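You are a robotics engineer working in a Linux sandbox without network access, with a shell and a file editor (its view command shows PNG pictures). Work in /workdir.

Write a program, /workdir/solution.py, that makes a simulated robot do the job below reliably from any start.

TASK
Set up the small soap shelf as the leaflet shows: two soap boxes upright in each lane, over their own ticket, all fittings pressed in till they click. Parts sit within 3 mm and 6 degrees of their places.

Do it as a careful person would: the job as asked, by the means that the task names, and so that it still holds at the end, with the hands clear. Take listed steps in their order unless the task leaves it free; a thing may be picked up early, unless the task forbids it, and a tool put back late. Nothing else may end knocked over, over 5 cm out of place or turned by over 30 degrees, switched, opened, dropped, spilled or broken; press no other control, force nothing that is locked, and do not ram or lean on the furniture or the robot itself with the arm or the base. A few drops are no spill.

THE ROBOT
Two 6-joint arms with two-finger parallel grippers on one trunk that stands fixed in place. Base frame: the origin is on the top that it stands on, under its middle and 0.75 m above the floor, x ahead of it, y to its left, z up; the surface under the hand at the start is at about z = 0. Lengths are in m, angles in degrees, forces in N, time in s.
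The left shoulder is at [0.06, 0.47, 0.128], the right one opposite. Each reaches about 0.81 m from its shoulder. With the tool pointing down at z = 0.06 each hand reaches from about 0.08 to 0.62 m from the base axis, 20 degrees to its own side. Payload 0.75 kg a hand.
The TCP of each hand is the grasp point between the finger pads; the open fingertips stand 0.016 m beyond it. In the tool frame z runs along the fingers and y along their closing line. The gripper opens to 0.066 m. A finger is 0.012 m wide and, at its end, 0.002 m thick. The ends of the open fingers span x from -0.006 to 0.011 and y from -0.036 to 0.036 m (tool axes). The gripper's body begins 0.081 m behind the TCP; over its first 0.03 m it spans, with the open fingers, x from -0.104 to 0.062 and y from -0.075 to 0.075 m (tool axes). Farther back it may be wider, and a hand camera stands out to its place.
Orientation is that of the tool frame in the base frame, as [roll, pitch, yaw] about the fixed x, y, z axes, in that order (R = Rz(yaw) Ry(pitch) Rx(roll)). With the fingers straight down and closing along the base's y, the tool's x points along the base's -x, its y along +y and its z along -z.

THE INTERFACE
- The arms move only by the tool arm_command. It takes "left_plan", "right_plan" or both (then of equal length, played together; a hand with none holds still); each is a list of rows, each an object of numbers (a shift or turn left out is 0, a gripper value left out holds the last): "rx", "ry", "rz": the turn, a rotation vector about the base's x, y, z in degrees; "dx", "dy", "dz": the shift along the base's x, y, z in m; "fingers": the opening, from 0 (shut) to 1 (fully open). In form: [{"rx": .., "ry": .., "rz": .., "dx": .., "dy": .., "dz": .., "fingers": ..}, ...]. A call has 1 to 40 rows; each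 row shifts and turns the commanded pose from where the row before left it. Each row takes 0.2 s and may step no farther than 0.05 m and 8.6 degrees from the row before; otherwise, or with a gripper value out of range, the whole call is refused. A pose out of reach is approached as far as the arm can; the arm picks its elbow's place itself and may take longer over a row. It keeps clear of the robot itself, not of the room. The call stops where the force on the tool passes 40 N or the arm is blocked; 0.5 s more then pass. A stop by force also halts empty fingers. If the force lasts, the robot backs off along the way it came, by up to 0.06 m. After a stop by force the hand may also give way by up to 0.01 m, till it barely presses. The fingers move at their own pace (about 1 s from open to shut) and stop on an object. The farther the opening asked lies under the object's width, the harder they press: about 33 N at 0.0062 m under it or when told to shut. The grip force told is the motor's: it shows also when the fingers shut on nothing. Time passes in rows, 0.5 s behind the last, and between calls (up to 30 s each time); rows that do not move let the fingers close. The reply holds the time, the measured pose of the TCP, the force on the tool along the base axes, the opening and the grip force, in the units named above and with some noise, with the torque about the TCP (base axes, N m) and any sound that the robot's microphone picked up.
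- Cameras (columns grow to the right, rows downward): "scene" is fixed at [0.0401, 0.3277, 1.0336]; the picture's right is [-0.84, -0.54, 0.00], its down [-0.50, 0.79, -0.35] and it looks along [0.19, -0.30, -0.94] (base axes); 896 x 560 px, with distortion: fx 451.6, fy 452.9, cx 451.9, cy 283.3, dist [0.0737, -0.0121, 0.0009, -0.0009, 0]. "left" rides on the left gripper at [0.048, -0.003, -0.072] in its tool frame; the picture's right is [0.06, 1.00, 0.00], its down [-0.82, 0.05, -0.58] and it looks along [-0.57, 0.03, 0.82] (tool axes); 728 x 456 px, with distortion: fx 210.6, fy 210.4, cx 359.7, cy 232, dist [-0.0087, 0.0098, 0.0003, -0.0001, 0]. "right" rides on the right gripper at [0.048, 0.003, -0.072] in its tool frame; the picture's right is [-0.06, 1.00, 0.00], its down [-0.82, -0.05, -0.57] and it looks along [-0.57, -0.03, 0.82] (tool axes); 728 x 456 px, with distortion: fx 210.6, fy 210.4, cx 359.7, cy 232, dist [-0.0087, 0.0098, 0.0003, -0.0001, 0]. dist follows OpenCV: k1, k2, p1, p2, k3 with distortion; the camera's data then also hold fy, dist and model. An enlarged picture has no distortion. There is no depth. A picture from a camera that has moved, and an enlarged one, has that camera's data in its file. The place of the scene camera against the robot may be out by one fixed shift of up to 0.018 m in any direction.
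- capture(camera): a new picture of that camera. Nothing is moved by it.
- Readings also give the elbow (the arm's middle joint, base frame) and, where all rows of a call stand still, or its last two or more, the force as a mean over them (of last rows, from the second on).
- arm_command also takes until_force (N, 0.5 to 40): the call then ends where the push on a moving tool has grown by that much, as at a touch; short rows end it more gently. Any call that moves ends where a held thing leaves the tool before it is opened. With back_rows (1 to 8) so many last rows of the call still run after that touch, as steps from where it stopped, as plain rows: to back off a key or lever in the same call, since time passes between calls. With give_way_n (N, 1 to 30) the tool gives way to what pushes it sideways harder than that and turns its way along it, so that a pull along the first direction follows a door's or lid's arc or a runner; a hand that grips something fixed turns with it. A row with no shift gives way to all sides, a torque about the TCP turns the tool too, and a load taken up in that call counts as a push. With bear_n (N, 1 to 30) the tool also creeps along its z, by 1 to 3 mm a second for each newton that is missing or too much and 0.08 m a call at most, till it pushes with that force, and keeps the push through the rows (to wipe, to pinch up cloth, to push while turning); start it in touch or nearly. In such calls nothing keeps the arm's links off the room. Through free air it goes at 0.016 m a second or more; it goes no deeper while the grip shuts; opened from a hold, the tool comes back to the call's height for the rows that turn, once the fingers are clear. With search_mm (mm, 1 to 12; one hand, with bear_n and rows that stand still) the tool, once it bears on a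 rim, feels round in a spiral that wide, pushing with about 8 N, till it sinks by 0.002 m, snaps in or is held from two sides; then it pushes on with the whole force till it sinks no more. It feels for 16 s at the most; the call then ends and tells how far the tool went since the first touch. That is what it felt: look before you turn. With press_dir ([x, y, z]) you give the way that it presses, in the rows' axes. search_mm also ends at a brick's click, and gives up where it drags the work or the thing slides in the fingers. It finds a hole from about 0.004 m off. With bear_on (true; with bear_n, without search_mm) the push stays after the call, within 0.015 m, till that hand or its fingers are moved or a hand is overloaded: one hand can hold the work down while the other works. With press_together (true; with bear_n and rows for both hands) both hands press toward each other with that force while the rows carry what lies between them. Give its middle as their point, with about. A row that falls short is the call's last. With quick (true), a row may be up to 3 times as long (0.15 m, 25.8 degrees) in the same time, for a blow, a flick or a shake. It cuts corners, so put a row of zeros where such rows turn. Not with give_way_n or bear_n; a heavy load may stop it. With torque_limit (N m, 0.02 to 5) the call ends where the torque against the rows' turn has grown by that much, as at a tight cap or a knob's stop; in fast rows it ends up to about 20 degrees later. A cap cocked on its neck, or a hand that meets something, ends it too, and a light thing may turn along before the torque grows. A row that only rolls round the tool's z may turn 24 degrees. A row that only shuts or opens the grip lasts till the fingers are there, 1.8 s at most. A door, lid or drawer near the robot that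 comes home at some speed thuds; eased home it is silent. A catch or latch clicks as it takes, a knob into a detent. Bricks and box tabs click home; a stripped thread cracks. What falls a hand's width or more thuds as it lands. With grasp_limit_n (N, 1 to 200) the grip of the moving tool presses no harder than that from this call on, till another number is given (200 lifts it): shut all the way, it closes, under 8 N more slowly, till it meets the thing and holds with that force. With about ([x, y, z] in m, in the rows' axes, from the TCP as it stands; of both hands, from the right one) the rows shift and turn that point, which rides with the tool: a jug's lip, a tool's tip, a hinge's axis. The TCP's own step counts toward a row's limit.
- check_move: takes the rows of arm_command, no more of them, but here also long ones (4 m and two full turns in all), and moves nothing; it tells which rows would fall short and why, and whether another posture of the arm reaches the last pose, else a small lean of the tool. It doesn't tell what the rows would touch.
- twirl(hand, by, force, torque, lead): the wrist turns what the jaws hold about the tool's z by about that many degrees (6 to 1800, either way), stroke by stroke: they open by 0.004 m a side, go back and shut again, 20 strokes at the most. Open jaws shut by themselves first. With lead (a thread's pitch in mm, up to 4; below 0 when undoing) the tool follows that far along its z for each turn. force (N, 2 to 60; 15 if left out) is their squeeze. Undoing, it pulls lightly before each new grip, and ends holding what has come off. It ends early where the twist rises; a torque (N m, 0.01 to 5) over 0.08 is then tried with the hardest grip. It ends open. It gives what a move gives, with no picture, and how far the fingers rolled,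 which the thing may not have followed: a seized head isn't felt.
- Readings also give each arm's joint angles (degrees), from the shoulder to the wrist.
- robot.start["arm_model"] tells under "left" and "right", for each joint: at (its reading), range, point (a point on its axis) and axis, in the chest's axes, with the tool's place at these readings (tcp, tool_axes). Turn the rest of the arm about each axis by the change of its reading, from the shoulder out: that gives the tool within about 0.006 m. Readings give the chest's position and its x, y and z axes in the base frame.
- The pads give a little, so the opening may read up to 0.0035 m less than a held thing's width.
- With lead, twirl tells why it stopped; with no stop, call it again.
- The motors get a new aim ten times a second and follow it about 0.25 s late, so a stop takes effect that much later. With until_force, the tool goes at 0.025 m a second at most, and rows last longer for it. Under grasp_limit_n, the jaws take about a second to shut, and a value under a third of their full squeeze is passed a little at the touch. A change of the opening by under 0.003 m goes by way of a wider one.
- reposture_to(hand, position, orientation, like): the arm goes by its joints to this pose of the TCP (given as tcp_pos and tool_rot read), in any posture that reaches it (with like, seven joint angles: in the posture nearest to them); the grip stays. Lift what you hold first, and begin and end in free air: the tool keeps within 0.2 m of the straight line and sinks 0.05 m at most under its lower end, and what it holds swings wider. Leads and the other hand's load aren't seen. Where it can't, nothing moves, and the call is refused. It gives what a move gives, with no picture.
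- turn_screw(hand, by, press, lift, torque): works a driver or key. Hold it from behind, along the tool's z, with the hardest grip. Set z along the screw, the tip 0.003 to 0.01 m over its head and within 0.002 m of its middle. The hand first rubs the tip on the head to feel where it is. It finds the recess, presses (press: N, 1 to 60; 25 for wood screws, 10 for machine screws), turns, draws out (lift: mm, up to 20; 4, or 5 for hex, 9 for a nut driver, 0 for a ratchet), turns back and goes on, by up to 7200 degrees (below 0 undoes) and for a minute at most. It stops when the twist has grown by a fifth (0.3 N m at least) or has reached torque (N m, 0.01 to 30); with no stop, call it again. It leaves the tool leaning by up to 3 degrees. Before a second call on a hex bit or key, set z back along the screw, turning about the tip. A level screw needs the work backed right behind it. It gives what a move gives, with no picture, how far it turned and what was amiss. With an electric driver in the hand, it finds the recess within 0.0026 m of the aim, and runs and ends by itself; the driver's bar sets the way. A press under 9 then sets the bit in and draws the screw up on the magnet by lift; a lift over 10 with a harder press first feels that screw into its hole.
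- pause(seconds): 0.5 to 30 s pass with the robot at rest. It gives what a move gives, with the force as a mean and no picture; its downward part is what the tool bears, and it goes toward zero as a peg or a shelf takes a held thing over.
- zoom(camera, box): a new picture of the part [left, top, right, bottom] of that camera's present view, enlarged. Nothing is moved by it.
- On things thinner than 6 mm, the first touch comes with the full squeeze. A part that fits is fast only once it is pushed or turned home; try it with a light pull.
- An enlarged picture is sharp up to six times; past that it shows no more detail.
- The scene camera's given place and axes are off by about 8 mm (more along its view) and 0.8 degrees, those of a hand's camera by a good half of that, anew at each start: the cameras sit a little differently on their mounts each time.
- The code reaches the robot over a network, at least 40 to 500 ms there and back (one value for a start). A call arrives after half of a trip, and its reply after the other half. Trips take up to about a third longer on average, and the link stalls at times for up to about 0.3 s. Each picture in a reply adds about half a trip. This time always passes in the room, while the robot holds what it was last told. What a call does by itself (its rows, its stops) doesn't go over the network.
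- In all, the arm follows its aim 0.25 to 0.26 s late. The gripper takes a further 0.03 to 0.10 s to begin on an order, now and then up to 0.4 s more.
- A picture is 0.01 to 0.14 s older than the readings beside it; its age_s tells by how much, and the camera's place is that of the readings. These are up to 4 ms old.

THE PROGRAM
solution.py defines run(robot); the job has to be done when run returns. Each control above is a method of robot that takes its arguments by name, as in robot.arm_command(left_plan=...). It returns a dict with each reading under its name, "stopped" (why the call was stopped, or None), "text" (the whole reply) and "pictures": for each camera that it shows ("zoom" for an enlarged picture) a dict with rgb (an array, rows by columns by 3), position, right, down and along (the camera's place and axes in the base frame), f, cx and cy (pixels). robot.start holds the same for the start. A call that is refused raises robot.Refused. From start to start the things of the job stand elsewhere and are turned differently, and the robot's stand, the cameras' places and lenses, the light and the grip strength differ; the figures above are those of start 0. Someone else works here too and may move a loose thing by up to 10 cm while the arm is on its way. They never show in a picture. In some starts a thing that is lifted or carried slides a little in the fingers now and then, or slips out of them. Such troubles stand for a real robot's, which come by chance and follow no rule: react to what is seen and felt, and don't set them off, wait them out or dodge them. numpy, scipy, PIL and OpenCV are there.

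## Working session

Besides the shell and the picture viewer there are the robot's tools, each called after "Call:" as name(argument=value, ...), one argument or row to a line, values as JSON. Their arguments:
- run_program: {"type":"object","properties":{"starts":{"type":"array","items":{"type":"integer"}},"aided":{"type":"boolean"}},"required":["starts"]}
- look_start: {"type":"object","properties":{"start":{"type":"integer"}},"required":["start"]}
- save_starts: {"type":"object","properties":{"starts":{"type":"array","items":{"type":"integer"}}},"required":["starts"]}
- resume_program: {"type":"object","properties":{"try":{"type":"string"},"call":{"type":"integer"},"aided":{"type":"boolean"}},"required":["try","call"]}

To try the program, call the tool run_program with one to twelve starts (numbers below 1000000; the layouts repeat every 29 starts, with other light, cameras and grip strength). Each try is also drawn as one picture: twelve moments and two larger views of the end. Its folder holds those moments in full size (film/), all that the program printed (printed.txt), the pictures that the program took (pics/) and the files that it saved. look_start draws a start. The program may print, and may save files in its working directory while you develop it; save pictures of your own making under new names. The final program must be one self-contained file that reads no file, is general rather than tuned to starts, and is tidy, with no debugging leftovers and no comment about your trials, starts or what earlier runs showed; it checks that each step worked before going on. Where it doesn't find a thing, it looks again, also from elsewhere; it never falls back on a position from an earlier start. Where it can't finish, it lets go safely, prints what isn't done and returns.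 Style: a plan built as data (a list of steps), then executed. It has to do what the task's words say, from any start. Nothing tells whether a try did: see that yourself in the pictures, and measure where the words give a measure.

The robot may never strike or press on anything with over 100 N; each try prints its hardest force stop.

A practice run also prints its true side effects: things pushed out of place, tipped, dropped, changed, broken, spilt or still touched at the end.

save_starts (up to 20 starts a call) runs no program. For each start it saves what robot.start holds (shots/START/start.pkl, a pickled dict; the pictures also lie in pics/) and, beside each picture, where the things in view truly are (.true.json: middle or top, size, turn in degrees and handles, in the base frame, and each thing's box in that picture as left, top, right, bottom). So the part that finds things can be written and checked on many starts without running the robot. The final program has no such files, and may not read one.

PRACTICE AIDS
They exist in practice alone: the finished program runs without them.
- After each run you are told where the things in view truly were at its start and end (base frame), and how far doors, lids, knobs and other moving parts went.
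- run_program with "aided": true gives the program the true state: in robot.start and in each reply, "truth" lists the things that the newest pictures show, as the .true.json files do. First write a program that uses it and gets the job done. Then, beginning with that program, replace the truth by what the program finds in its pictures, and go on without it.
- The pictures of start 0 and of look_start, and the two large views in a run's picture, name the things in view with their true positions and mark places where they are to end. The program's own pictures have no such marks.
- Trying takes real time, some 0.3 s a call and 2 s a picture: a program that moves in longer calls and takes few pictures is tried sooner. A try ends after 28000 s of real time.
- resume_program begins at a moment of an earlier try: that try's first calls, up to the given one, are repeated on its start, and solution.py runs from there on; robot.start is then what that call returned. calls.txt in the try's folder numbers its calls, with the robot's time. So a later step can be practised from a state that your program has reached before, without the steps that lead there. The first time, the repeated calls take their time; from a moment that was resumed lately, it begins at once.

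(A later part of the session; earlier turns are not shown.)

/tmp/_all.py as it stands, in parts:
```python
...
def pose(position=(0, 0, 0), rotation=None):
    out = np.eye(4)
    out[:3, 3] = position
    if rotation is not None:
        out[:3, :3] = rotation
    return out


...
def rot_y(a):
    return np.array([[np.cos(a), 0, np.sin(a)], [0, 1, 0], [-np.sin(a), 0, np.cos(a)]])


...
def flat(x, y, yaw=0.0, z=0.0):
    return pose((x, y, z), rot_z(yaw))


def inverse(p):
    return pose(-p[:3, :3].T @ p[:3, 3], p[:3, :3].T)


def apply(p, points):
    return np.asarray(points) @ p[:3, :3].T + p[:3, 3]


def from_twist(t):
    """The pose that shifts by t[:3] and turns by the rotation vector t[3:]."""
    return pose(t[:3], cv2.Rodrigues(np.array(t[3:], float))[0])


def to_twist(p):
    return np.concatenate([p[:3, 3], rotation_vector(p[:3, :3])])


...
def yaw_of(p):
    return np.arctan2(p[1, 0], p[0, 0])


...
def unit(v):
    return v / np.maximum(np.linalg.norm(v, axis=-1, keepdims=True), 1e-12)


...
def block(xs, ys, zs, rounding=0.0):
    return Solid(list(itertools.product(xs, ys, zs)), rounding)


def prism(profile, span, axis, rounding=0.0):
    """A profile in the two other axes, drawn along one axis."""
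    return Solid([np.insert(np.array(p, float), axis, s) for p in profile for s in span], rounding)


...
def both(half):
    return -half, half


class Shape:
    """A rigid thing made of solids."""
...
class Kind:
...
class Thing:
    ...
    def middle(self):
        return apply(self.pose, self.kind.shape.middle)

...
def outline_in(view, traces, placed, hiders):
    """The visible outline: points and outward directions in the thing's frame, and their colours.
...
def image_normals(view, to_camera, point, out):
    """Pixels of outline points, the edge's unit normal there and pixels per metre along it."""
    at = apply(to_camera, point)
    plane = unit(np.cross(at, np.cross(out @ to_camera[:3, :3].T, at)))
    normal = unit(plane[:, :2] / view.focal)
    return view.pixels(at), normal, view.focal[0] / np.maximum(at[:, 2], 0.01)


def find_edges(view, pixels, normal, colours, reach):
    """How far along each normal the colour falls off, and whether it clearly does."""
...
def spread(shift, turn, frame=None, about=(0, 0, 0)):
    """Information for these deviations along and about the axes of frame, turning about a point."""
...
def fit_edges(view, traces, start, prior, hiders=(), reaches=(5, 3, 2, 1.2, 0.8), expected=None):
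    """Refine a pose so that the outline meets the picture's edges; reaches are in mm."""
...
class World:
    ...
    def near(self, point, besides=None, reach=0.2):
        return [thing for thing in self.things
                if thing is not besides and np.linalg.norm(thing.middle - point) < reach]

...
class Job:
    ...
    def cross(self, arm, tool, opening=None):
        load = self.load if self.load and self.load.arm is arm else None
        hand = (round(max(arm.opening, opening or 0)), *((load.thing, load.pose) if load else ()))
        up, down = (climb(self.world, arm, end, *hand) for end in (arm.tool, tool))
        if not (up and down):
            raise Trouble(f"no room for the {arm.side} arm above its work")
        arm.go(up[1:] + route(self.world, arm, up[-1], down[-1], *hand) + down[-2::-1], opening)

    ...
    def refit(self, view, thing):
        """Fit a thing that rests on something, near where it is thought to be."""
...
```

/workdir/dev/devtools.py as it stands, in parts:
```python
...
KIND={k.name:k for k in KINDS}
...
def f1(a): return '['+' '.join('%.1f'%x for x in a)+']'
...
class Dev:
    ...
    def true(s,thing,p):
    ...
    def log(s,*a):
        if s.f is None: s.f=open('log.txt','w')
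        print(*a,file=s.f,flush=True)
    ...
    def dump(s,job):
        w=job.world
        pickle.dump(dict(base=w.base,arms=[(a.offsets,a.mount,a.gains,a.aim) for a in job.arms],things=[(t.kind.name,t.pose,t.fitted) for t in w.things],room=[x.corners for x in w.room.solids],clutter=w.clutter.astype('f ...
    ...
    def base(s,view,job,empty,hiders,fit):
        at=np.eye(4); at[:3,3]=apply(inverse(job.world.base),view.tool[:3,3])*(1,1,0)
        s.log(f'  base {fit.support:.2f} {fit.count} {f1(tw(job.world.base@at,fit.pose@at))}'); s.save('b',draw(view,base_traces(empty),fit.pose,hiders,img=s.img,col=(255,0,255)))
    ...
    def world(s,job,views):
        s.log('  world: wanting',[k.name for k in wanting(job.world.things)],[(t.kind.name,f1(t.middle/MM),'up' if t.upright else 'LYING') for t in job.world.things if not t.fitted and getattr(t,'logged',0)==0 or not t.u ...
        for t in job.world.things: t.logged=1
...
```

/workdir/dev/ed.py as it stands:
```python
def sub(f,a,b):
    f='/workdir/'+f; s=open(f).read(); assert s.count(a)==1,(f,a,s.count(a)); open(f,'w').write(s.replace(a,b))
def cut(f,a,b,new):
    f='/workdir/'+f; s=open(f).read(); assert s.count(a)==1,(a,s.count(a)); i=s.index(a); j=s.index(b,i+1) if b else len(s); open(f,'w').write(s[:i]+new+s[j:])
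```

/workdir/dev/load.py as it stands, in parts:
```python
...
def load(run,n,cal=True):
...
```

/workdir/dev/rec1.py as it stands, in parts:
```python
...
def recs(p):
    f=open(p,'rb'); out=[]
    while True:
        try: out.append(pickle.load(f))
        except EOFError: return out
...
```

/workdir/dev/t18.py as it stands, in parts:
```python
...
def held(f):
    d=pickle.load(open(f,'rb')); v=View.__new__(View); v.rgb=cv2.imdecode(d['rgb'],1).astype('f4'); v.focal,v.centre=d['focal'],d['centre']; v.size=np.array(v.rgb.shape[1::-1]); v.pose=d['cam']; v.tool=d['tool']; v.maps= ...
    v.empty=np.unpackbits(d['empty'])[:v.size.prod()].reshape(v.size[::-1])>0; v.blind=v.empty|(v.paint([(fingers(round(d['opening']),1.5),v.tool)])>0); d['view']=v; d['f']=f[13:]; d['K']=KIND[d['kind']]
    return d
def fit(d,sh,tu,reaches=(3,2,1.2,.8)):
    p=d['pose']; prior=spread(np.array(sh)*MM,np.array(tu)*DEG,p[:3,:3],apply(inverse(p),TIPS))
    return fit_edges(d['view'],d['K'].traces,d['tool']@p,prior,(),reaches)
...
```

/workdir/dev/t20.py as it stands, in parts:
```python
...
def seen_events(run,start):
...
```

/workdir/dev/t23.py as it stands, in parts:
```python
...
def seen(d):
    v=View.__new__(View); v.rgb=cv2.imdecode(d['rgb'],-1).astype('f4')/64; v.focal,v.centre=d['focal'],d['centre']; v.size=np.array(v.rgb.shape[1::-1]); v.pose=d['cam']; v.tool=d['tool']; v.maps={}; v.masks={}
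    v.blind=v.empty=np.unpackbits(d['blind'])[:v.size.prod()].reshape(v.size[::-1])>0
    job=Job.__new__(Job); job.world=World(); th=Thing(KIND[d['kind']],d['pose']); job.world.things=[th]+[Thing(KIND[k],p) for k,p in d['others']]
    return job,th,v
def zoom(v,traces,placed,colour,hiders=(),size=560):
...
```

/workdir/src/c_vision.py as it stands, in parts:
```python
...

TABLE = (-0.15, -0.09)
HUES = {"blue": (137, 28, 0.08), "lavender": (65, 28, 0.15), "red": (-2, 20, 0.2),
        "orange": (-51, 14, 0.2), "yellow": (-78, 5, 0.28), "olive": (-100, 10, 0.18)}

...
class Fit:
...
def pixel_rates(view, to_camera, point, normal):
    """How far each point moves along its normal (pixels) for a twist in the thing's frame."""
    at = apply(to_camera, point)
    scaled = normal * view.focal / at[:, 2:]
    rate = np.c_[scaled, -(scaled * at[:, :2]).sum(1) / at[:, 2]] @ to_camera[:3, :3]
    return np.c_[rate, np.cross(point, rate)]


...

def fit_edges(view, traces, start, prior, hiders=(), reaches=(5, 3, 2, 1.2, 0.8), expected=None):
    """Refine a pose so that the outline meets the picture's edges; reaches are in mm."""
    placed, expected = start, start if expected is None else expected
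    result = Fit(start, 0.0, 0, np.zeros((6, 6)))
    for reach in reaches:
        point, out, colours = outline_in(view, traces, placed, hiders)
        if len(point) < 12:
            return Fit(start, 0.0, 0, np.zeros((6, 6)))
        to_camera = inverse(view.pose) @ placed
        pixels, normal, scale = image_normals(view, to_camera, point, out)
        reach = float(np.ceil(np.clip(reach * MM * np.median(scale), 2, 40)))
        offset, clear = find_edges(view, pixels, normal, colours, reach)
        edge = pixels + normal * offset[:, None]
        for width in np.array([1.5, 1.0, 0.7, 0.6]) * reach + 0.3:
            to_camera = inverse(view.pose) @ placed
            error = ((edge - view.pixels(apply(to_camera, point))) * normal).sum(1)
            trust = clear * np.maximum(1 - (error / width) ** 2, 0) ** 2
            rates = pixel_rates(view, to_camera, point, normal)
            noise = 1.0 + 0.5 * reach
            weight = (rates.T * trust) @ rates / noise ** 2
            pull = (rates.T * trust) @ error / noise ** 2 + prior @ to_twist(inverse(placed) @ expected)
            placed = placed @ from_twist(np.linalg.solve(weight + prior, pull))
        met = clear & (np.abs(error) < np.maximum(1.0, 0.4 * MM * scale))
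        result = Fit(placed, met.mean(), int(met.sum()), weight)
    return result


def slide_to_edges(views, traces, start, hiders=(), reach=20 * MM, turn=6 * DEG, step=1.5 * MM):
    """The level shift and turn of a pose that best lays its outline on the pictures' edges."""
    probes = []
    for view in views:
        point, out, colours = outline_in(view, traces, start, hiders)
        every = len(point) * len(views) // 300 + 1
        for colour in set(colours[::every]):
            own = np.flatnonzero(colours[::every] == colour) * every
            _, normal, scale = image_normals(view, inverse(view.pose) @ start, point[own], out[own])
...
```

View /workdir/dev/m.png

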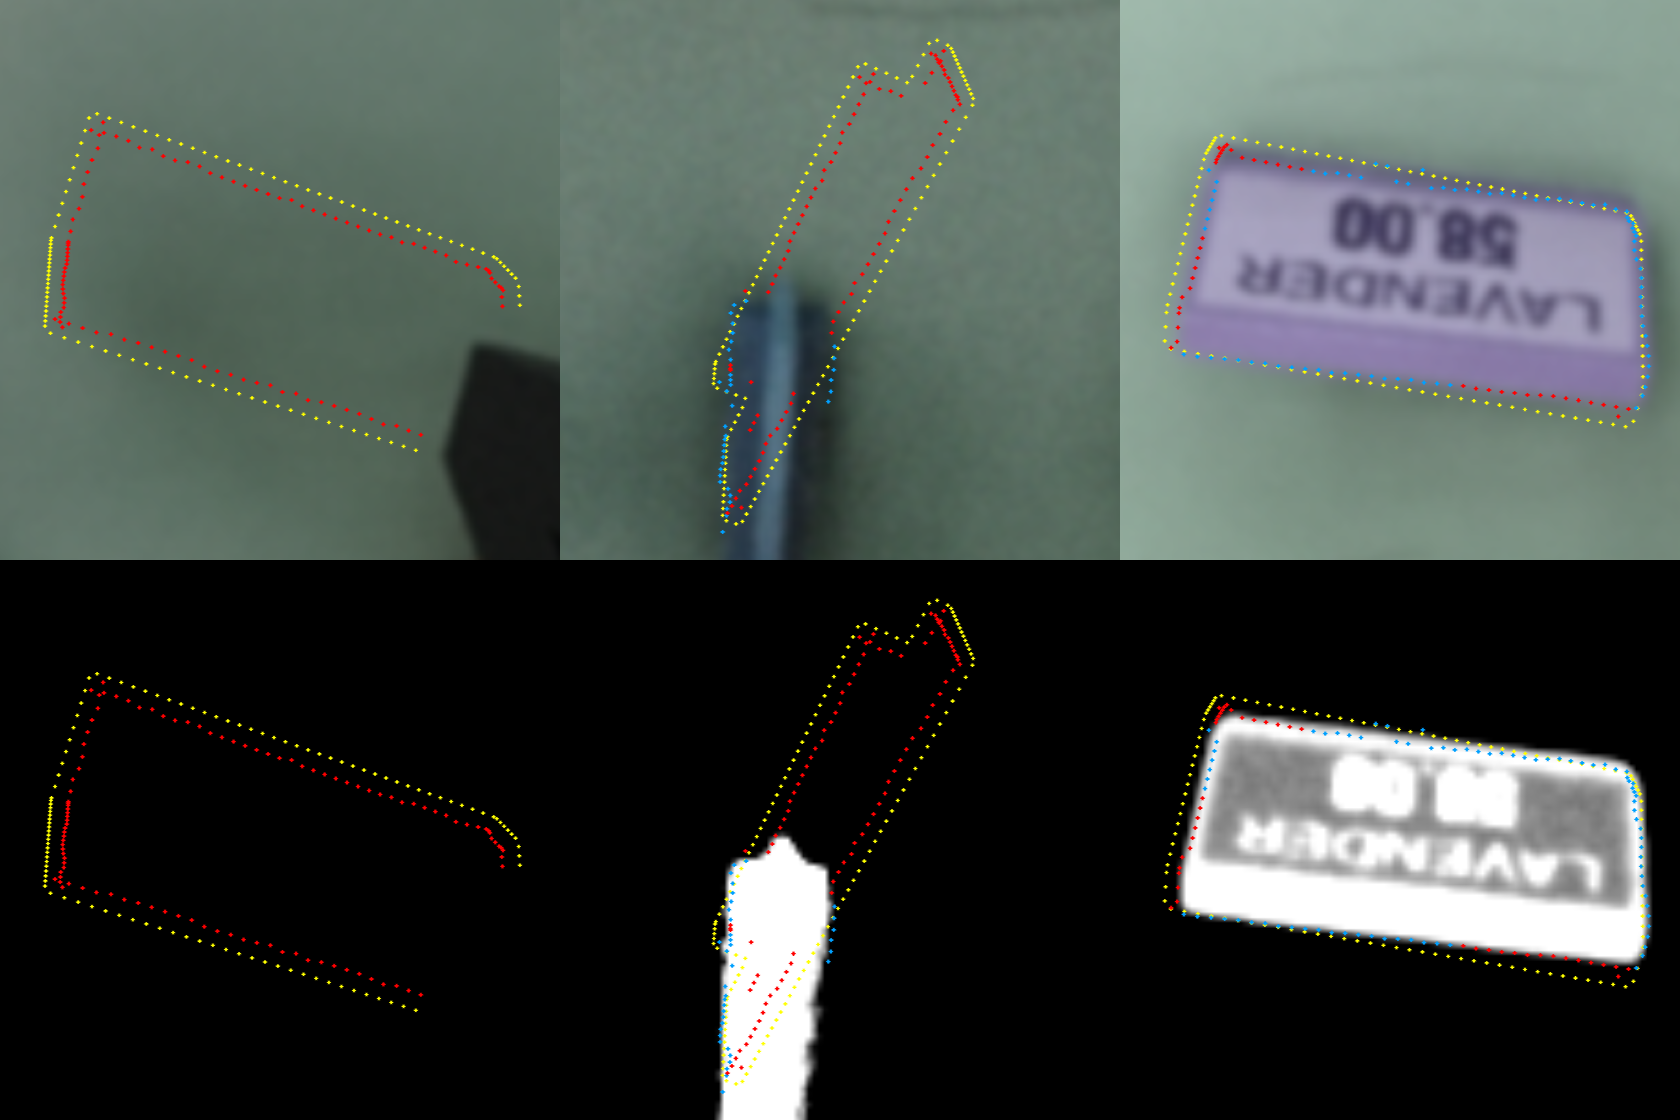

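```bash
cd /workdir/dev; cat > t24.py <<'E'
from t23 import *
from t18 import held
S=pickle.load(open('seen.pkl','rb'))
def events(word):
    out=[]
    for d in S:
        if word in d['kind']:
            job,th,v=seen(d); f=job.refit(v,th)
            if f.support>.35: out.append((v,th.kind.colour,f.pose,th.pose[2,3],job.world.near(th.middle,th)))
    return out
def score(E,shape):
    o=[]
    for v,col,p,z,h in E:
        K=Kind('x',col,1,shape,[],True); g=p.copy(); g[2,3]=z
        f=fit_edges(v,K.traces,g,spread(np.array((8,8,.6))*MM,np.array((.7,.7,8))*DEG,g[:3,:3]),h,(3,2,1.2,.8))
        pt,out,c=outline_in(v,K.traces,f.pose,h); px,n,sc=image_normals(v,inverse(v.pose)@f.pose,pt,out); off,cl=find_edges(v,px,n,c,4.)
        e=np.where(cl,off/sc/MM,1.5); o.append((np.mean(1-np.exp(-(e/.6)**2)),f.support,(f.pose[2,3]-z)/MM))
    o=np.array(o); return o[:,0].mean()+.05*np.mean(o[:,2]**2),np.percentile(o[:,1],[0,10,50]),o[:,2].mean()
def search(E,make,x,steps,rounds=3):
    best=score(E,make(*x)); print(x,best,flush=True)
    for r in range(rounds):
        for i,s in enumerate(steps):
            for sg in(1,-1):
                moved=False
                while s:
                    y=list(x); y[i]=round(y[i]+sg*s/(1+(r>0)),2); b=score(E,make(*y))
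                    if b[0]<best[0]-.001: best,x,moved=b,y,True
                    else: break
                if moved: break
        print(x,best,flush=True)
if __name__=='__main__':
    if sys.argv[1]=='ticket':
        search(events('ticket'),lambda w,r,y0,h0,y1,y2,y3,H:Shape([prism([(y0,0),(y2,0),(y3,H),(y1,H),(y0,h0)],both(w),0,r)]),[27,.6,-8,9,3,8,8,31],[.4,.6,.6,2,1,.6,.6,.6])
    if sys.argv[1]=='fence':
        search(events('fence'),lambda a,b,h,w,t,H,r,h2:Shape([block(both(a),both(b),(0,h),r),block(both(w),both(t),(h2,H),r)]),[26,7,7,34,1.5,27,.6,7],[.6,.4,.6,.6,.3,.6,.4,1])
E
(python3 t24.py ticket > /tmp/a.txt 2>&1 &  python3 t24.py fence > /tmp/b.txt 2>&1; wait); cat /tmp/a.txt /tmp/b.txt; python3 - <<'E'
import json,glob
for t in json.load(open('/workdir/shots/3/pics/000_scene.true.json'))['things']: print(t['name'],t.get('size'))
E
```

```text
[27, 0.6, -8, 9, 3, 8, 8, 31] (np.float64(0.25810693325715256), array([0.4 , 0.62, 0.85]), np.float64(-0.2503102986035322))
[26.6, 0.6, -7.4, 9, 3, 8, 8.6, 31] (np.float64(0.2292288189435349), array([0.46, 0.7 , 0.89]), np.float64(-0.00862274399255765))
[26.6, 0.6, -7.4, 9, 3, 8, 8.3, 31] (np.float64(0.22623257017805878), array([0.52, 0.7 , 0.91]), np.float64(0.08513196764684942))
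[26.6, 0.6, -7.4, 10.0, 3, 8, 8.3, 31] (np.float64(0.2224180358361975), array([0.52, 0.68, 0.9 ]), np.float64(0.036491173654419645))
[26, 7, 7, 34, 1.5, 27, 0.6, 7] (np.float64(0.2678792172643229), array([0.75, 0.77, 0.89]), np.float64(-0.05703949832192941))
[25.4, 7, 7.6, 33.4, 1.5, 26.4, 1.0, 7] (np.float64(0.2493820442645937), array([0.65, 0.83, 0.91]), np.float64(0.02919231831675253))
[25.4, 7, 7.6, 33.7, 1.5, 26.4, 1.0, 7] (np.float64(0.24725834019405876), array([0.67, 0.82, 0.91]), np.float64(0.005743949996939549))
[25.4, 7, 7.6, 33.7, 1.5, 26.4, 1.0, 7] (np.float64(0.24725834019405876), array([0.67, 0.82, 0.91]), np.float64(0.005743949996939549))
slotted shelf base [0.312, 0.172, 0.021]
lavender soap box [0.076, 0.03, 0.052]
lavender soap box [0.076, 0.03, 0.052]
olive soap box [0.076, 0.03, 0.052]
olive soap box [0.076, 0.03, 0.052]
orange soap box [0.076, 0.03, 0.052]
orange soap box [0.076, 0.03, 0.052]
lane divider [0.014, 0.116, 0.046]
lane divider [0.014, 0.116, 0.046]
lane divider [0.014, 0.116, 0.046]
lane divider [0.014, 0.116, 0.046]
front fence [0.068, 0.014, 0.027]
back stop [0.044, 0.028, 0.056]
lavender price ticket [0.054, 0.016, 0.031]
front fence [0.068, 0.014, 0.027]
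back stop [0.044, 0.028, 0.056]
```

```bash
cd /workdir/dev; cat > t25.py <<'E'
from t18 import *
rows=[]
for run in sorted(glob.glob('/workdir/runs/01[78]_*')):
  tb=None
  for f in sorted(glob.glob(run+'/held*.pkl'),key=lambda f:int(f.split('held')[1][:-4])):
    d=held(f); T=d['truth']; T=T['things'] if isinstance(T,dict) else T
    for t in T:
        if 'base' in t['name']: tb=flat(*t['centre'][:2],t['yaw']*DEG)
    if tb is None: continue
    a=fit(d,(.9,.7,.9),(1.5,2,1.5))
    if a.support<.7: continue
    m=apply(tb@inverse(d['base'])@a.pose,d['K'].shape.middle)
    T=[t for t in T if d['kind'].split()[-1] in t['name'] and np.linalg.norm(m-t['centre'])<.015]
    if not T: continue
    e=(T[0]['centre']-m)/MM; sh=SHOULDER*[1,1 if d['side']=='left' else -1,1]; w=d['tool'][:3,3]-d['tool'][:3,2]*HAND-sh; r=unit(w*(1,1,0))
    rows.append((np.hypot(*w[:2]),e@r,e@np.cross((0,0,1),r),e[2],int(run.split('start')[1])*2+(d['side']=='right')))
rows=np.array(rows); print(len(rows))
for lo in np.arange(.3,.6,.04):
    k=(rows[:,0]>=lo)&(rows[:,0]<lo+.04)
    if k.any(): print('%.2f'%lo,k.sum(),rows[k,1:4].mean(0),rows[k,1:4].std(0))
E
python3 t25.py
```

```text
132
0.30 3 [ 0.84 -0.45  0.89] [0.99 0.61 0.31]
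0.34 3 [-0.65  1.28  1.02] [1.06 0.96 1.44]
0.38 4 [-0.76  0.07  0.4 ] [1.36 0.48 0.45]
0.42 20 [-0.11  0.24  0.21] [1.04 1.   1.38]
0.46 20 [-0.25  0.35  0.39] [1.15 0.78 1.4 ]
0.50 37 [0.08 0.31 1.  ] [1.11 0.72 1.11]
0.54 43 [-0.14 -0.03  0.77] [1.17 0.68 0.92]
```

```bash
cd /workdir/dev; cat ed.py; cat > t22.py <<'E'
from t20 import *
def truths(run):
    out={}; tb=None
    for n,k,kw,r,_,_ in recs(run+'/rec.pkl'):
        T=r.get('truth') or []; T=T['things'] if isinstance(T,dict) else T
        for t in T:
            if 'base' in t['name']: tb=flat(*t['centre'][:2],t['yaw']*DEG)
        if k=='capture': out[n]=(tb,T)
    return out
out=[]
for run in sorted(glob.glob('../runs/01[78]_start*')):
    s=int(run.split('start')[1]); TT=truths(run); ns=[int(m[1]) for m in re.finditer(r'#\d+ call (\d+)',open(run+'/log.txt').read())]
    for i,(job,th,v) in enumerate(seen_events(run,s)):
        tb,T=TT[min(n for n in TT if n>ns[i])]; true=None
        for t in T:
            if th.kind.name.split()[-1] in t['name']:
                p=job.world.base@inverse(tb)@flat(*t['centre'][:2],t['yaw']*DEG)
                if np.linalg.norm(p[:2,3]-th.middle[:2])<.02: true=p
        out.append(dict(true=true,run=run[8:],i=i+1,kind=th.kind.name,pose=th.pose,others=[(t.kind.name,t.pose) for t in job.world.near(th.middle,th)],rgb=cv2.imencode('.png',np.uint16(np.clip(v.rgb*64,0,65535)))[1],focal=v.focal,centre=v.centre,cam=v.pose,tool=v.tool,blind=np.packbits(v.blind)))
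pickle.dump(out,open('seen.pkl','wb')); print(len(out))
E
python3 t22.py
cat > t26.py <<'E'
from t23 import *
S=pickle.load(open('seen.pkl','rb')); by={}
for d in S:
    job,th,v=seen(d); f=job.refit(v,th)
    if f.support<.3: continue
    e=np.full(3,np.nan)
    if d['true'] is not None:
        t=inverse(f.pose)@d['true']; e=np.r_[t[:2,3]/MM,(yaw_of(t)/DEG+90)%180-90]
    by.setdefault(d['kind'].split()[-1],[]).append(np.r_[f.support,e,(f.pose[2,3]-th.pose[2,3])/MM])
for k,x in by.items():
    x=np.array(x); print(k,len(x),np.percentile(x[:,0],[0,10,50]),'rms',np.sqrt(np.nanmean(x[:,1:]**2,0)),'max',np.nanmax(abs(x[:,1:]),0),'dz',x[:,4].mean().round(2))
E
python3 t26.py 2>/dev/null
```

```text
def sub(f,a,b):
    f='/workdir/'+f; s=open(f).read(); assert s.count(a)==1,(f,a,s.count(a)); open(f,'w').write(s.replace(a,b))
def cut(f,a,b,new):
    f='/workdir/'+f; s=open(f).read(); assert s.count(a)==1,(a,s.count(a)); i=s.index(a); j=s.index(b,i+1) if b else len(s); open(f,'w').write(s[:i]+new+s[j:])
212
divider 37 [0.96 0.97 0.99] rms [1.44 1.81 0.36 0.16] max [4.29 4.06 0.7  0.34] dz 0.07
fence 26 [0.72 0.77 0.9 ] rms [1.1  2.03 0.38 0.12] max [2.5  4.05 0.67 0.28] dz -0.06
box 66 [0.72 0.78 0.94] rms [1.62 1.66 0.38 0.52] max [4.5  5.09 0.83 1.49] dz -0.08
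stop 35 [0.77 0.87 0.98] rms [1.34 3.32 0.45 0.57] max [ 2.45 13.38  0.94  1.18] dz -0.43
ticket 36 [0.41 0.64 0.84] rms [1.28 1.47 0.96 0.43] max [2.65 2.87 3.67 0.77] dz -0.27
flag 8 [0.83 0.85 0.92] rms [nan nan nan 0.1] max [ nan  nan  nan 0.15] dz -0.08
```

```bash
cd /workdir/dev; cp -r ../src /tmp/src_018; python3 - <<'E'
from ed import *
cut('src/c_vision.py','def fit_edges(','def slide_to_edges','''def fit_edges(view, traces, start, prior, hiders=(), reaches=(3, 2, 1.2, 0.8)):
    """Refine a pose so that the outline meets the picture's edges; reaches are in mm.

    Blur and shade make a thing look a little larger or smaller all round, which is fitted too."""
    placed, swell = start, 0.0
    prior = np.pad(prior, (0, 1)) + np.diag([0] * 6 + [SWELL ** -2])
    for reach in reaches:
        point, out, colours = outline_in(view, traces, placed, hiders)
        if len(point) < 12:
            return Fit(start, 0.0, 0, np.zeros((6, 6)))
        pixels, normal, scale = image_normals(view, inverse(view.pose) @ placed, point, out)
        reach = float(np.ceil(np.clip(reach * MM * np.median(scale), 2, 40)))
        offset, clear = find_edges(view, pixels + normal * swell, normal, colours, reach)
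        edge = pixels + normal * (offset[:, None] + swell)
        for width in np.array([1.5, 1.0, 0.7, 0.6]) * reach + 0.3:
            to_camera = inverse(view.pose) @ placed
            error = ((edge - view.pixels(apply(to_camera, point))) * normal).sum(1) - swell
            trust = clear * np.maximum(1 - (error / width) ** 2, 0) ** 2 / (1.0 + 0.5 * reach) ** 2
            rates = np.c_[pixel_rates(view, to_camera, point, normal), np.ones(len(point))]
            weight = (rates.T * trust) @ rates
            pull = (rates.T * trust) @ error + prior @ np.r_[to_twist(inverse(placed) @ start), -swell]
            change = np.linalg.solve(weight + prior, pull)
            placed, swell = placed @ from_twist(change[:6]), swell + change[6]
    met = clear & (np.abs(error) < np.maximum(1.0, 0.4 * MM * scale))
    return Fit(placed, met.mean(), int(met.sum()), weight[:6, :6])


''')
sub('src/c_vision.py','TABLE = (-0.15, -0.09)\n','TABLE = (-0.15, -0.09)\nSWELL = float(__import__("os").environ.get("SW",0.5))\n')
E
for s in 0.01 0.3 0.6; do echo SW $s; SW=$s python3 t26.py 2>/dev/null; done; grep -n "fit_edges(" ../src/*.py
```

```text
SW 0.01
divider 37 [0.96 0.97 0.99] rms [1.44 1.81 0.36 0.16] max [4.29 4.06 0.7  0.34] dz 0.07
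fence 26 [0.72 0.77 0.9 ] rms [1.1  2.03 0.38 0.13] max [2.5  4.05 0.68 0.28] dz -0.06
box 66 [0.73 0.78 0.94] rms [1.62 1.66 0.38 0.52] max [4.5  5.09 0.83 1.49] dz -0.08
stop 35 [0.76 0.87 0.98] rms [1.34 3.32 0.44 0.57] max [ 2.45 13.38  0.95  1.18] dz -0.43
ticket 36 [0.38 0.65 0.84] rms [1.27 1.46 0.97 0.42] max [2.65 2.88 3.71 0.77] dz -0.27
flag 8 [0.83 0.85 0.93] rms [nan nan nan 0.1] max [ nan  nan  nan 0.15] dz -0.08
SW 0.3
divider 37 [0.95 0.97 0.99] rms [1.44 1.8  0.36 0.11] max [4.29 4.12 0.7  0.22] dz -0.02
fence 26 [0.77 0.79 0.9 ] rms [1.09 2.04 0.39 0.1 ] max [2.55 4.17 0.69 0.21] dz -0.05
box 66 [0.73 0.78 0.95] rms [1.61 1.66 0.38 0.36] max [4.51 5.09 0.83 1.09] dz -0.09
stop 35 [0.8  0.87 0.99] rms [1.34 3.42 0.41 0.32] max [ 2.42 13.85  0.98  0.97] dz -0.24
ticket 36 [0.6  0.7  0.88] rms [1.25 1.29 0.3  0.32] max [2.65 2.55 0.56 0.72] dz -0.22
flag 8 [0.88 0.89 0.93] rms [ nan  nan  nan 0.07] max [ nan  nan  nan 0.11] dz -0.07
SW 0.6
divider 37 [0.81 0.97 0.99] rms [1.43 1.83 0.37 0.11] max [4.29 4.13 0.7  0.23] dz -0.04
fence 26 [0.79 0.8  0.9 ] rms [1.09 2.05 0.39 0.08] max [2.56 4.2  0.69 0.16] dz -0.05
box 66 [0.73 0.8  0.96] rms [1.6  1.64 0.37 0.26] max [4.51 5.1  0.83 0.67] dz -0.08
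stop 35 [0.77 0.87 0.99] rms [1.35 3.46 0.4  0.21] max [ 2.42 14.02  0.97  0.68] dz -0.16
ticket 36 [0.71 0.78 0.89] rms [1.27 1.21 0.27 0.2 ] max [2.64 2.64 0.7  0.42] dz -0.12
flag 8 [0.87 0.9  0.94] rms [ nan  nan  nan 0.06] max [ nan  nan  nan 0.08] dz -0.05
../src/c_vision.py:212:def fit_edges(view, traces, start, prior, hiders=(), reaches=(3, 2, 1.2, 0.8)):
../src/e_base.py:11:    return fit_edges(view, traces, guess, spread(reach / 2, reach * 2, about=eye), hiders, reaches)
../src/i_job.py:144:        return fit_edges(view, traces, guess, prior, hiders, (3, 2, 1.2, 0.8))
../src/i_job.py:154:            return fit_edges(view, load.thing.kind.traces, view.tool @ held, prior, hiders, (3, 2, 1.2, 0.8))
../src/i_job.py:176:        fit = fit_edges(view, base_traces(empty), self.world.base, spread(0.8 * MM, 0.3 * DEG, about=eye),
```

```bash
cd /workdir/dev; python3 - <<'E'
from ed import *
sub('src/c_vision.py','SWELL = float(__import__("os").environ.get("SW",0.5))\n','')
sub('src/c_vision.py','np.diag([0] * 6 + [SWELL ** -2])','np.diag([0] * 6 + [0.5 ** -2])')
sub('src/i_job.py','return fit_edges(view, traces, guess, prior, hiders, (3, 2, 1.2, 0.8))','return fit_edges(view, traces, guess, prior, hiders)')
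sub('src/i_job.py','view.tool @ held, prior, hiders, (3, 2, 1.2, 0.8))','view.tool @ held, prior, hiders)')
sub('src/i_job.py','''about=eye),
                        hiders, (3, 2, 1.2, 0.8))''','''about=eye), hiders)''')
E
cat > t27.py <<'E'
from t23 import *
def helds(pat):
  for run in sorted(glob.glob(pat)):
    tb=None; ns=sorted(int(f.split('state')[1][:-4]) for f in glob.glob(run+'/state*.pkl'))
    for f in sorted(glob.glob(run+'/held*.pkl'),key=lambda f:int(f.split('held')[1][:-4])):
        d=held(f); n=int(f.split('held')[1][:-4]); T=d['truth'] or []; T=T['things'] if isinstance(T,dict) else T
        for t in T:
            if 'base' in t['name']: tb=flat(*t['centre'][:2],t['yaw']*DEG)
        st=pickle.load(open(f'{run}/state{max(k for k in ns if k<n)}.pkl','rb'))
        d['hiders']=[t for t in (Thing(KIND[k],p,ft) for k,p,ft in st['things'] if ft or k!=d['kind']) if np.linalg.norm(t.middle-d['tool'][:3,3])<.3]
        d['true']=None
        if tb is not None:
            m=apply(d['tool']@d['pose'],d['K'].shape.middle)
            for t in T:
                c=apply(d['base']@inverse(tb),t['centre'])
                if d['kind'].split()[-1] in t['name'] and np.linalg.norm(m-c)<.02: d['true']=c
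        yield d
from t18 import held
def fit_from(d,held,slide,turn):
    prior=spread(np.array((slide,.7,slide))*MM,np.array((1.5,turn,1.5))*DEG,held[:3,:3],apply(inverse(held),TIPS))
    return fit_edges(d['view'],d['K'].traces,d['tool']@held,prior,d['hiders'])
def merit(fit): return fit.count*(1.7-.7/max(fit.support,.01))
def err(d,p): return f1((d['true']-apply(p,d['K'].shape.middle))@d['tool'][:3,:3]/MM) if d['true'] is not None else '-'
if __name__=='__main__':
  by={}
  for d in helds(sys.argv[1]):
    a=fit_from(d,d['pose'],.9,2); by.setdefault(d['kind'].split()[-1],[]).append(a.support)
    if a.support<.85:
        b=max((fit_from(d,pose(TIPS+(x*MM,0,z*MM),rot_y(t*DEG))@pose(-TIPS)@d['pose'],4,8) for x,z,t in itertools.product((0,-6,6),(0,7),(0,-10,10))),key=merit)
        mv=to_twist(inverse(d['tool']@d['pose']@pose(d['K'].shape.middle))@b.pose@pose(d['K'].shape.middle))
        print(d['f'][1:],d['kind'],'prior',err(d,d['tool']@d['pose']),'| tight %.2f %d'%(a.support,a.count),err(d,a.pose),'| slid %.2f %d'%(b.support,b.count),err(d,b.pose),'moved %.1f %.1f'%(np.linalg.norm(mv[:3])/MM,np.linalg.norm(mv[3:])/DEG),'TAKEN' if merit(b)>merit(a)+.25*b.count else '')
  for k,x in by.items(): print(k,len(x),np.percentile(x,[0,10,50]))
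E
python3 t27.py '/workdir/runs/01[78]_*'
```

```text
017_start0/held92.pkl divider prior [2.3 1.2 -0.3] | tight 0.83 108 [2.8 0.6 -0.4] | slid 0.83 109 [2.8 0.6 -0.4] moved 0.8 0.5 
017_start0/held111.pkl divider prior [1.8 0.8 -0.1] | tight 0.61 101 [1.8 1.4 -0.1] | slid 0.75 120 [1.9 0.3 0.4] moved 0.7 0.5 TAKEN
017_start0/held134.pkl divider prior [0.2 0.0 -0.7] | tight 0.82 124 [-0.8 -0.0 -0.7] | slid 0.89 167 [-2.0 0.1 -2.2] moved 2.7 2.6 TAKEN
017_start0/held175.pkl divider prior [0.4 0.7 4.0] | tight 0.73 102 [-0.4 0.6 3.6] | slid 0.81 112 [-0.8 0.7 -0.1] moved 4.2 0.4 
017_start0/held207.pkl front fence prior [1.8 -0.4 -0.7] | tight 0.57 41 [1.9 -0.8 -0.7] | slid 0.73 51 [3.2 -0.9 -1.9] moved 1.9 2.2 TAKEN
017_start0/held231.pkl front fence prior [1.5 -0.3 0.7] | tight 0.65 47 [1.5 -0.6 0.7] | slid 0.69 49 [2.2 -0.9 -3.3] moved 4.1 3.6 
017_start0/held253.pkl front fence prior - | tight 0.68 47 - | slid 0.78 54 - moved 5.4 3.0 
017_start0/held342.pkl lavender box prior [2.3 -1.3 5.8] | tight 0.59 53 [1.3 -1.1 5.0] | slid 0.96 88 [0.6 -1.2 -0.2] moved 6.3 3.8 TAKEN
017_start0/held361.pkl lavender box prior [-0.7 -0.3 3.8] | tight 0.81 74 [0.1 -0.4 1.6] | slid 0.96 87 [1.0 -0.2 -0.5] moved 4.6 1.0 TAKEN
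017_start0/held550.pkl lavender ticket prior [0.4 -0.8 -0.7] | tight 0.74 57 [0.1 -0.6 -0.9] | slid 0.83 64 [1.4 -1.3 -3.8] moved 3.3 4.4 
017_start0/held622.pkl flag prior - | tight 0.80 71 - | slid 0.95 83 - moved 6.0 5.0 TAKEN
017_start1/held92.pkl divider prior [-1.6 1.0 -0.4] | tight 0.78 112 [-1.8 0.8 -0.4] | slid 0.83 135 [-8.8 0.8 -11.7] moved 13.4 9.3 
017_start1/held135.pkl divider prior [0.2 0.6 0.1] | tight 0.76 115 [-0.4 1.2 0.2] | slid 0.88 99 [-6.6 -0.5 -0.6] moved 6.9 4.9 
017_start1/held202.pkl front fence prior - | tight 0.71 54 - | slid 0.74 50 - moved 3.8 6.7 
017_start1/held222.pkl front fence prior [1.8 1.0 -2.7] | tight 0.79 60 [1.3 1.0 -2.7] | slid 0.75 57 [1.2 1.0 -2.9] moved 0.7 2.3 
017_start1/held243.pkl front fence prior [1.2 0.2 -1.0] | tight 0.79 57 [0.6 0.1 -1.4] | slid 0.83 62 [0.7 0.0 -2.4] moved 1.5 0.3 
017_start1/held264.pkl lavender box prior [0.4 1.0 -1.8] | tight 0.85 146 [-0.2 1.0 -0.6] | slid 0.90 155 [-0.7 0.9 0.1] moved 2.2 0.7 
017_start1/held509.pkl olive ticket prior - | tight 0.82 42 - | slid 1.00 60 - moved 7.5 16.7 TAKEN
017_start1/held565.pkl flag prior - | tight 0.79 77 - | slid 0.94 92 - moved 4.5 4.1 TAKEN
017_start1/held581.pkl flag prior - | tight 0.25 26 - | slid 0.90 87 - moved 5.9 1.0 TAKEN
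017_start1/held598.pkl flag prior - | tight 0.84 77 - | slid 0.86 79 - moved 2.1 0.7 
017_start2/held152.pkl divider prior [2.0 0.5 0.1] | tight 0.84 127 [2.0 0.6 0.3] | slid 0.83 142 [-6.2 0.9 -13.1] moved 15.4 11.5 
017_start2/held195.pkl front fence prior [-1.4 0.0 4.1] | tight 0.81 48 [-1.7 0.3 3.7] | slid 1.00 65 [-1.0 0.2 1.1] moved 3.0 4.9 TAKEN
017_start2/held236.pkl front fence prior [0.4 -0.9 0.3] | tight 0.84 62 [0.3 -0.7 0.0] | slid 0.89 71 [1.2 -0.8 -5.0] moved 5.4 1.0 
017_start2/held545.pkl flag prior - | tight 0.77 51 - | slid 0.84 72 - moved 10.8 0.5 TAKEN
017_start4/held92.pkl divider prior [-1.6 0.1 0.4] | tight 0.76 115 [-1.8 -0.1 0.4] | slid 0.77 118 [-1.9 -0.1 -0.4] moved 0.9 0.4 
017_start4/held111.pkl divider prior [-0.2 -0.6 -0.3] | tight 0.84 128 [-0.6 -0.7 -0.3] | slid 0.88 134 [-0.8 -0.7 -1.2] moved 1.1 0.5 
017_start4/held132.pkl divider prior [-0.1 0.6 -1.0] | tight 0.68 86 [-0.1 1.7 -0.8] | slid 0.94 108 [-0.2 1.8 -1.6] moved 1.3 3.8 TAKEN
017_start4/held198.pkl front fence prior [1.0 0.4 -2.8] | tight 0.81 58 [1.6 0.4 -2.7] | slid 0.85 57 [4.1 0.2 -9.0] moved 6.9 10.7 
017_start4/held236.pkl front fence prior [0.1 -0.1 -1.1] | tight 0.65 52 [1.2 -0.1 -0.9] | slid 0.73 58 [2.3 -0.1 -4.9] moved 4.4 1.0 
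017_start4/held376.pkl lavender box prior [0.6 0.5 -1.7] | tight 0.81 95 [-0.3 0.2 -0.9] | slid 0.85 100 [-0.5 0.3 -0.1] moved 2.0 0.8 
017_start4/held556.pkl lavender ticket prior [0.3 0.2 -0.5] | tight 0.74 56 [0.1 0.1 -0.9] | slid 0.82 63 [0.9 0.1 -3.2] moved 2.8 3.4 
017_start4/held615.pkl orange ticket prior - | tight 0.83 10 - | slid 1.00 15 - moved 2.2 6.9 TAKEN
017_start4/held635.pkl flag prior - | tight 0.66 62 - | slid 0.67 63 - moved 1.2 2.5 
018_start3/held92.pkl divider prior [-0.4 0.7 -1.3] | tight 0.79 92 [-0.3 0.8 -1.0] | slid 0.79 93 [-0.9 0.8 -0.4] moved 1.1 0.5 
018_start3/held110.pkl divider prior [-0.6 0.0 -0.8] | tight 0.73 84 [-0.6 0.0 -0.8] | slid 0.82 95 [-5.1 0.1 -4.6] moved 5.9 3.2 
018_start3/held163.pkl front fence prior [-0.3 -0.3 0.4] | tight 0.80 53 [0.2 -0.2 0.1] | slid 0.82 61 [0.3 -0.2 -0.4] moved 1.0 0.5 
018_start3/held180.pkl front fence prior [0.7 -0.5 1.5] | tight 0.78 58 [0.7 -0.3 1.4] | slid 0.84 78 [1.2 -0.3 -3.7] moved 5.3 1.8 TAKEN
018_start3/held197.pkl front fence prior - | tight 0.84 57 - | slid 0.87 61 - moved 3.0 2.1 
018_start3/held467.pkl olive ticket prior - | tight 0.76 62 - | slid 0.77 64 - moved 1.2 0.8 
018_start3/held502.pkl orange ticket prior - | tight 0.61 51 - | slid 0.68 69 - moved 12.2 1.1 TAKEN
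018_start3/held505.pkl orange ticket prior - | tight 0.58 55 - | slid 0.83 79 - moved 9.6 1.2 TAKEN
018_start3/held508.pkl orange ticket prior - | tight 0.68 62 - | slid 0.71 67 - moved 0.6 2.5 
018_start3/held529.pkl flag prior - | tight 0.73 68 - | slid 0.88 77 - moved 6.2 6.3 
018_start5/held92.pkl divider prior [-1.0 -1.0 0.3] | tight 0.76 102 [-0.4 -0.9 0.2] | slid 0.76 102 [-0.4 -0.9 0.1] moved 0.7 0.5 
018_start5/held110.pkl divider prior [-1.1 -0.5 0.3] | tight 0.80 106 [-1.3 -0.5 0.3] | slid 0.84 110 [-1.7 -0.5 -2.8] moved 3.1 0.4 
018_start5/held129.pkl divider prior [-0.7 -0.8 -0.1] | tight 0.79 106 [-1.4 -0.7 -0.4] | slid 0.78 104 [-1.4 -0.7 -0.9] moved 1.0 0.5 
018_start5/held186.pkl front fence prior [-0.2 0.8 0.7] | tight 0.76 52 [0.0 1.1 0.6] | slid 0.90 73 [1.2 1.1 -2.1] moved 3.2 3.9 TAKEN
018_start5/held203.pkl front fence prior - | tight 0.80 55 - | slid 0.77 65 - moved 3.2 2.8 
018_start5/held223.pkl front fence prior [-0.1 1.2 -0.9] | tight 0.74 64 [0.5 1.3 -1.1] | slid 0.83 70 [2.3 1.3 -6.7] moved 6.3 3.3 
018_start5/held226.pkl front fence prior [1.6 1.7 -6.1] | tight 0.59 49 [1.5 1.8 -6.1] | slid 0.76 56 [1.3 2.0 -2.3] moved 3.8 8.7 TAKEN
018_start5/held229.pkl front fence prior [1.9 1.2 -1.8] | tight 0.66 47 [1.9 1.3 -1.7] | slid 0.81 44 [2.7 1.4 -6.5] moved 4.7 15.1 
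018_start5/held274.pkl olive box prior [-0.0 0.9 0.2] | tight 0.84 87 [0.5 0.9 -0.0] | slid 0.85 88 [1.0 0.9 -0.7] moved 1.4 0.4 
018_start5/held298.pkl orange box prior [-0.9 0.3 1.9] | tight 0.81 140 [-1.1 0.5 0.8] | slid 0.88 152 [-0.8 0.5 -1.3] moved 3.2 0.3 
018_start5/held545.pkl lavender ticket prior [-0.4 1.4 -1.0] | tight 0.83 63 [-0.9 1.4 -1.8] | slid 0.85 67 [0.2 1.3 -4.7] moved 3.7 4.1 
018_start5/held619.pkl olive ticket prior - | tight 0.84 73 - | slid 0.88 77 - moved 4.4 1.1 
018_start5/held659.pkl orange ticket prior - | tight 0.81 42 - | slid 1.00 60 - moved 6.5 16.9 TAKEN
018_start5/held703.pkl flag prior - | tight 0.68 66 - | slid 0.98 89 - moved 8.8 7.2 TAKEN
018_start6/held148.pkl divider prior [0.7 0.6 -1.0] | tight 0.69 60 [0.6 0.5 -1.2] | slid 0.75 77 [2.2 0.7 -10.5] moved 9.5 14.3 
018_start6/held202.pkl front fence prior [1.0 1.3 -1.2] | tight 0.78 57 [0.8 1.2 -1.3] | slid 0.84 62 [1.4 1.0 -3.8] moved 2.7 3.0 
018_start6/held220.pkl front fence prior [0.5 0.2 -3.4] | tight 0.85 62 [1.2 -0.0 -3.3] | slid 0.88 64 [1.2 -0.0 -3.4] moved 0.8 1.3 
018_start6/held607.pkl olive ticket prior - | tight 0.81 44 - | slid 0.98 61 - moved 6.7 13.4 TAKEN
018_start6/held610.pkl olive ticket prior - | tight 0.82 75 - | slid 1.00 85 - moved 4.4 14.1 
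018_start6/held663.pkl flag prior - | tight 0.75 74 - | slid 0.93 91 - moved 1.4 1.6 TAKEN
018_start6/held675.pkl flag prior - | tight 0.73 72 - | slid 0.85 84 - moved 5.0 5.5 
018_start7/held178.pkl front fence prior [0.6 -0.2 0.6] | tight 0.84 59 [1.3 0.3 0.5] | slid 0.85 64 [1.9 0.3 -1.4] moved 2.4 0.8 
018_start7/held213.pkl front fence prior - | tight 0.69 53 - | slid 0.84 62 - moved 5.0 3.5 TAKEN
018_start7/held466.pkl orange box prior [-0.2 0.1 -0.1] | tight 0.83 98 [-0.7 0.0 -0.4] | slid 0.84 98 [-1.1 -0.5 -0.4] moved 1.2 1.9 
018_start7/held553.pkl back stop prior [-0.1 0.0 -1.3] | tight 0.81 48 [-0.4 0.2 -1.5] | slid 0.77 67 [-5.9 0.0 -0.0] moved 6.0 10.1 
018_start7/held654.pkl flag prior - | tight 0.81 73 - | slid 0.97 89 - moved 4.5 2.3 TAKEN
divider 37 [0.61 0.73 0.89]
fence 27 [0.57 0.65 0.79]
box 60 [0.59 0.85 0.95]
stop 36 [0.81 0.93 0.96]
ticket 37 [0.58 0.74 0.96]
flag 15 [0.25 0.67 0.79]
```

```bash
cd /workdir/dev; cat > t28.py <<'E'
from t27 import *
want=sys.argv[1:]; ims=[]
for d in helds('/workdir/runs/01[78]_*'):
    if any(w in d['f'] for w in want):
        a=fit_from(d,d['pose'],.9,2); ims.append(zoom(d['view'],d['K'].traces,a.pose,d['K'].colour,d['hiders'],size=1700//len(want))); print(d['f'],a.support)
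cv2.imwrite('m.png',np.hstack(ims))
E
python3 t28.py 018_start5/held223 018_start5/held703 018_start5/held659 018_start3/held502
```

```text
/018_start3/held502.pkl 0.6071428571428571
/018_start5/held223.pkl 0.7441860465116279
/018_start5/held659.pkl 0.8076923076923077
/018_start5/held703.pkl 0.6804123711340206
```

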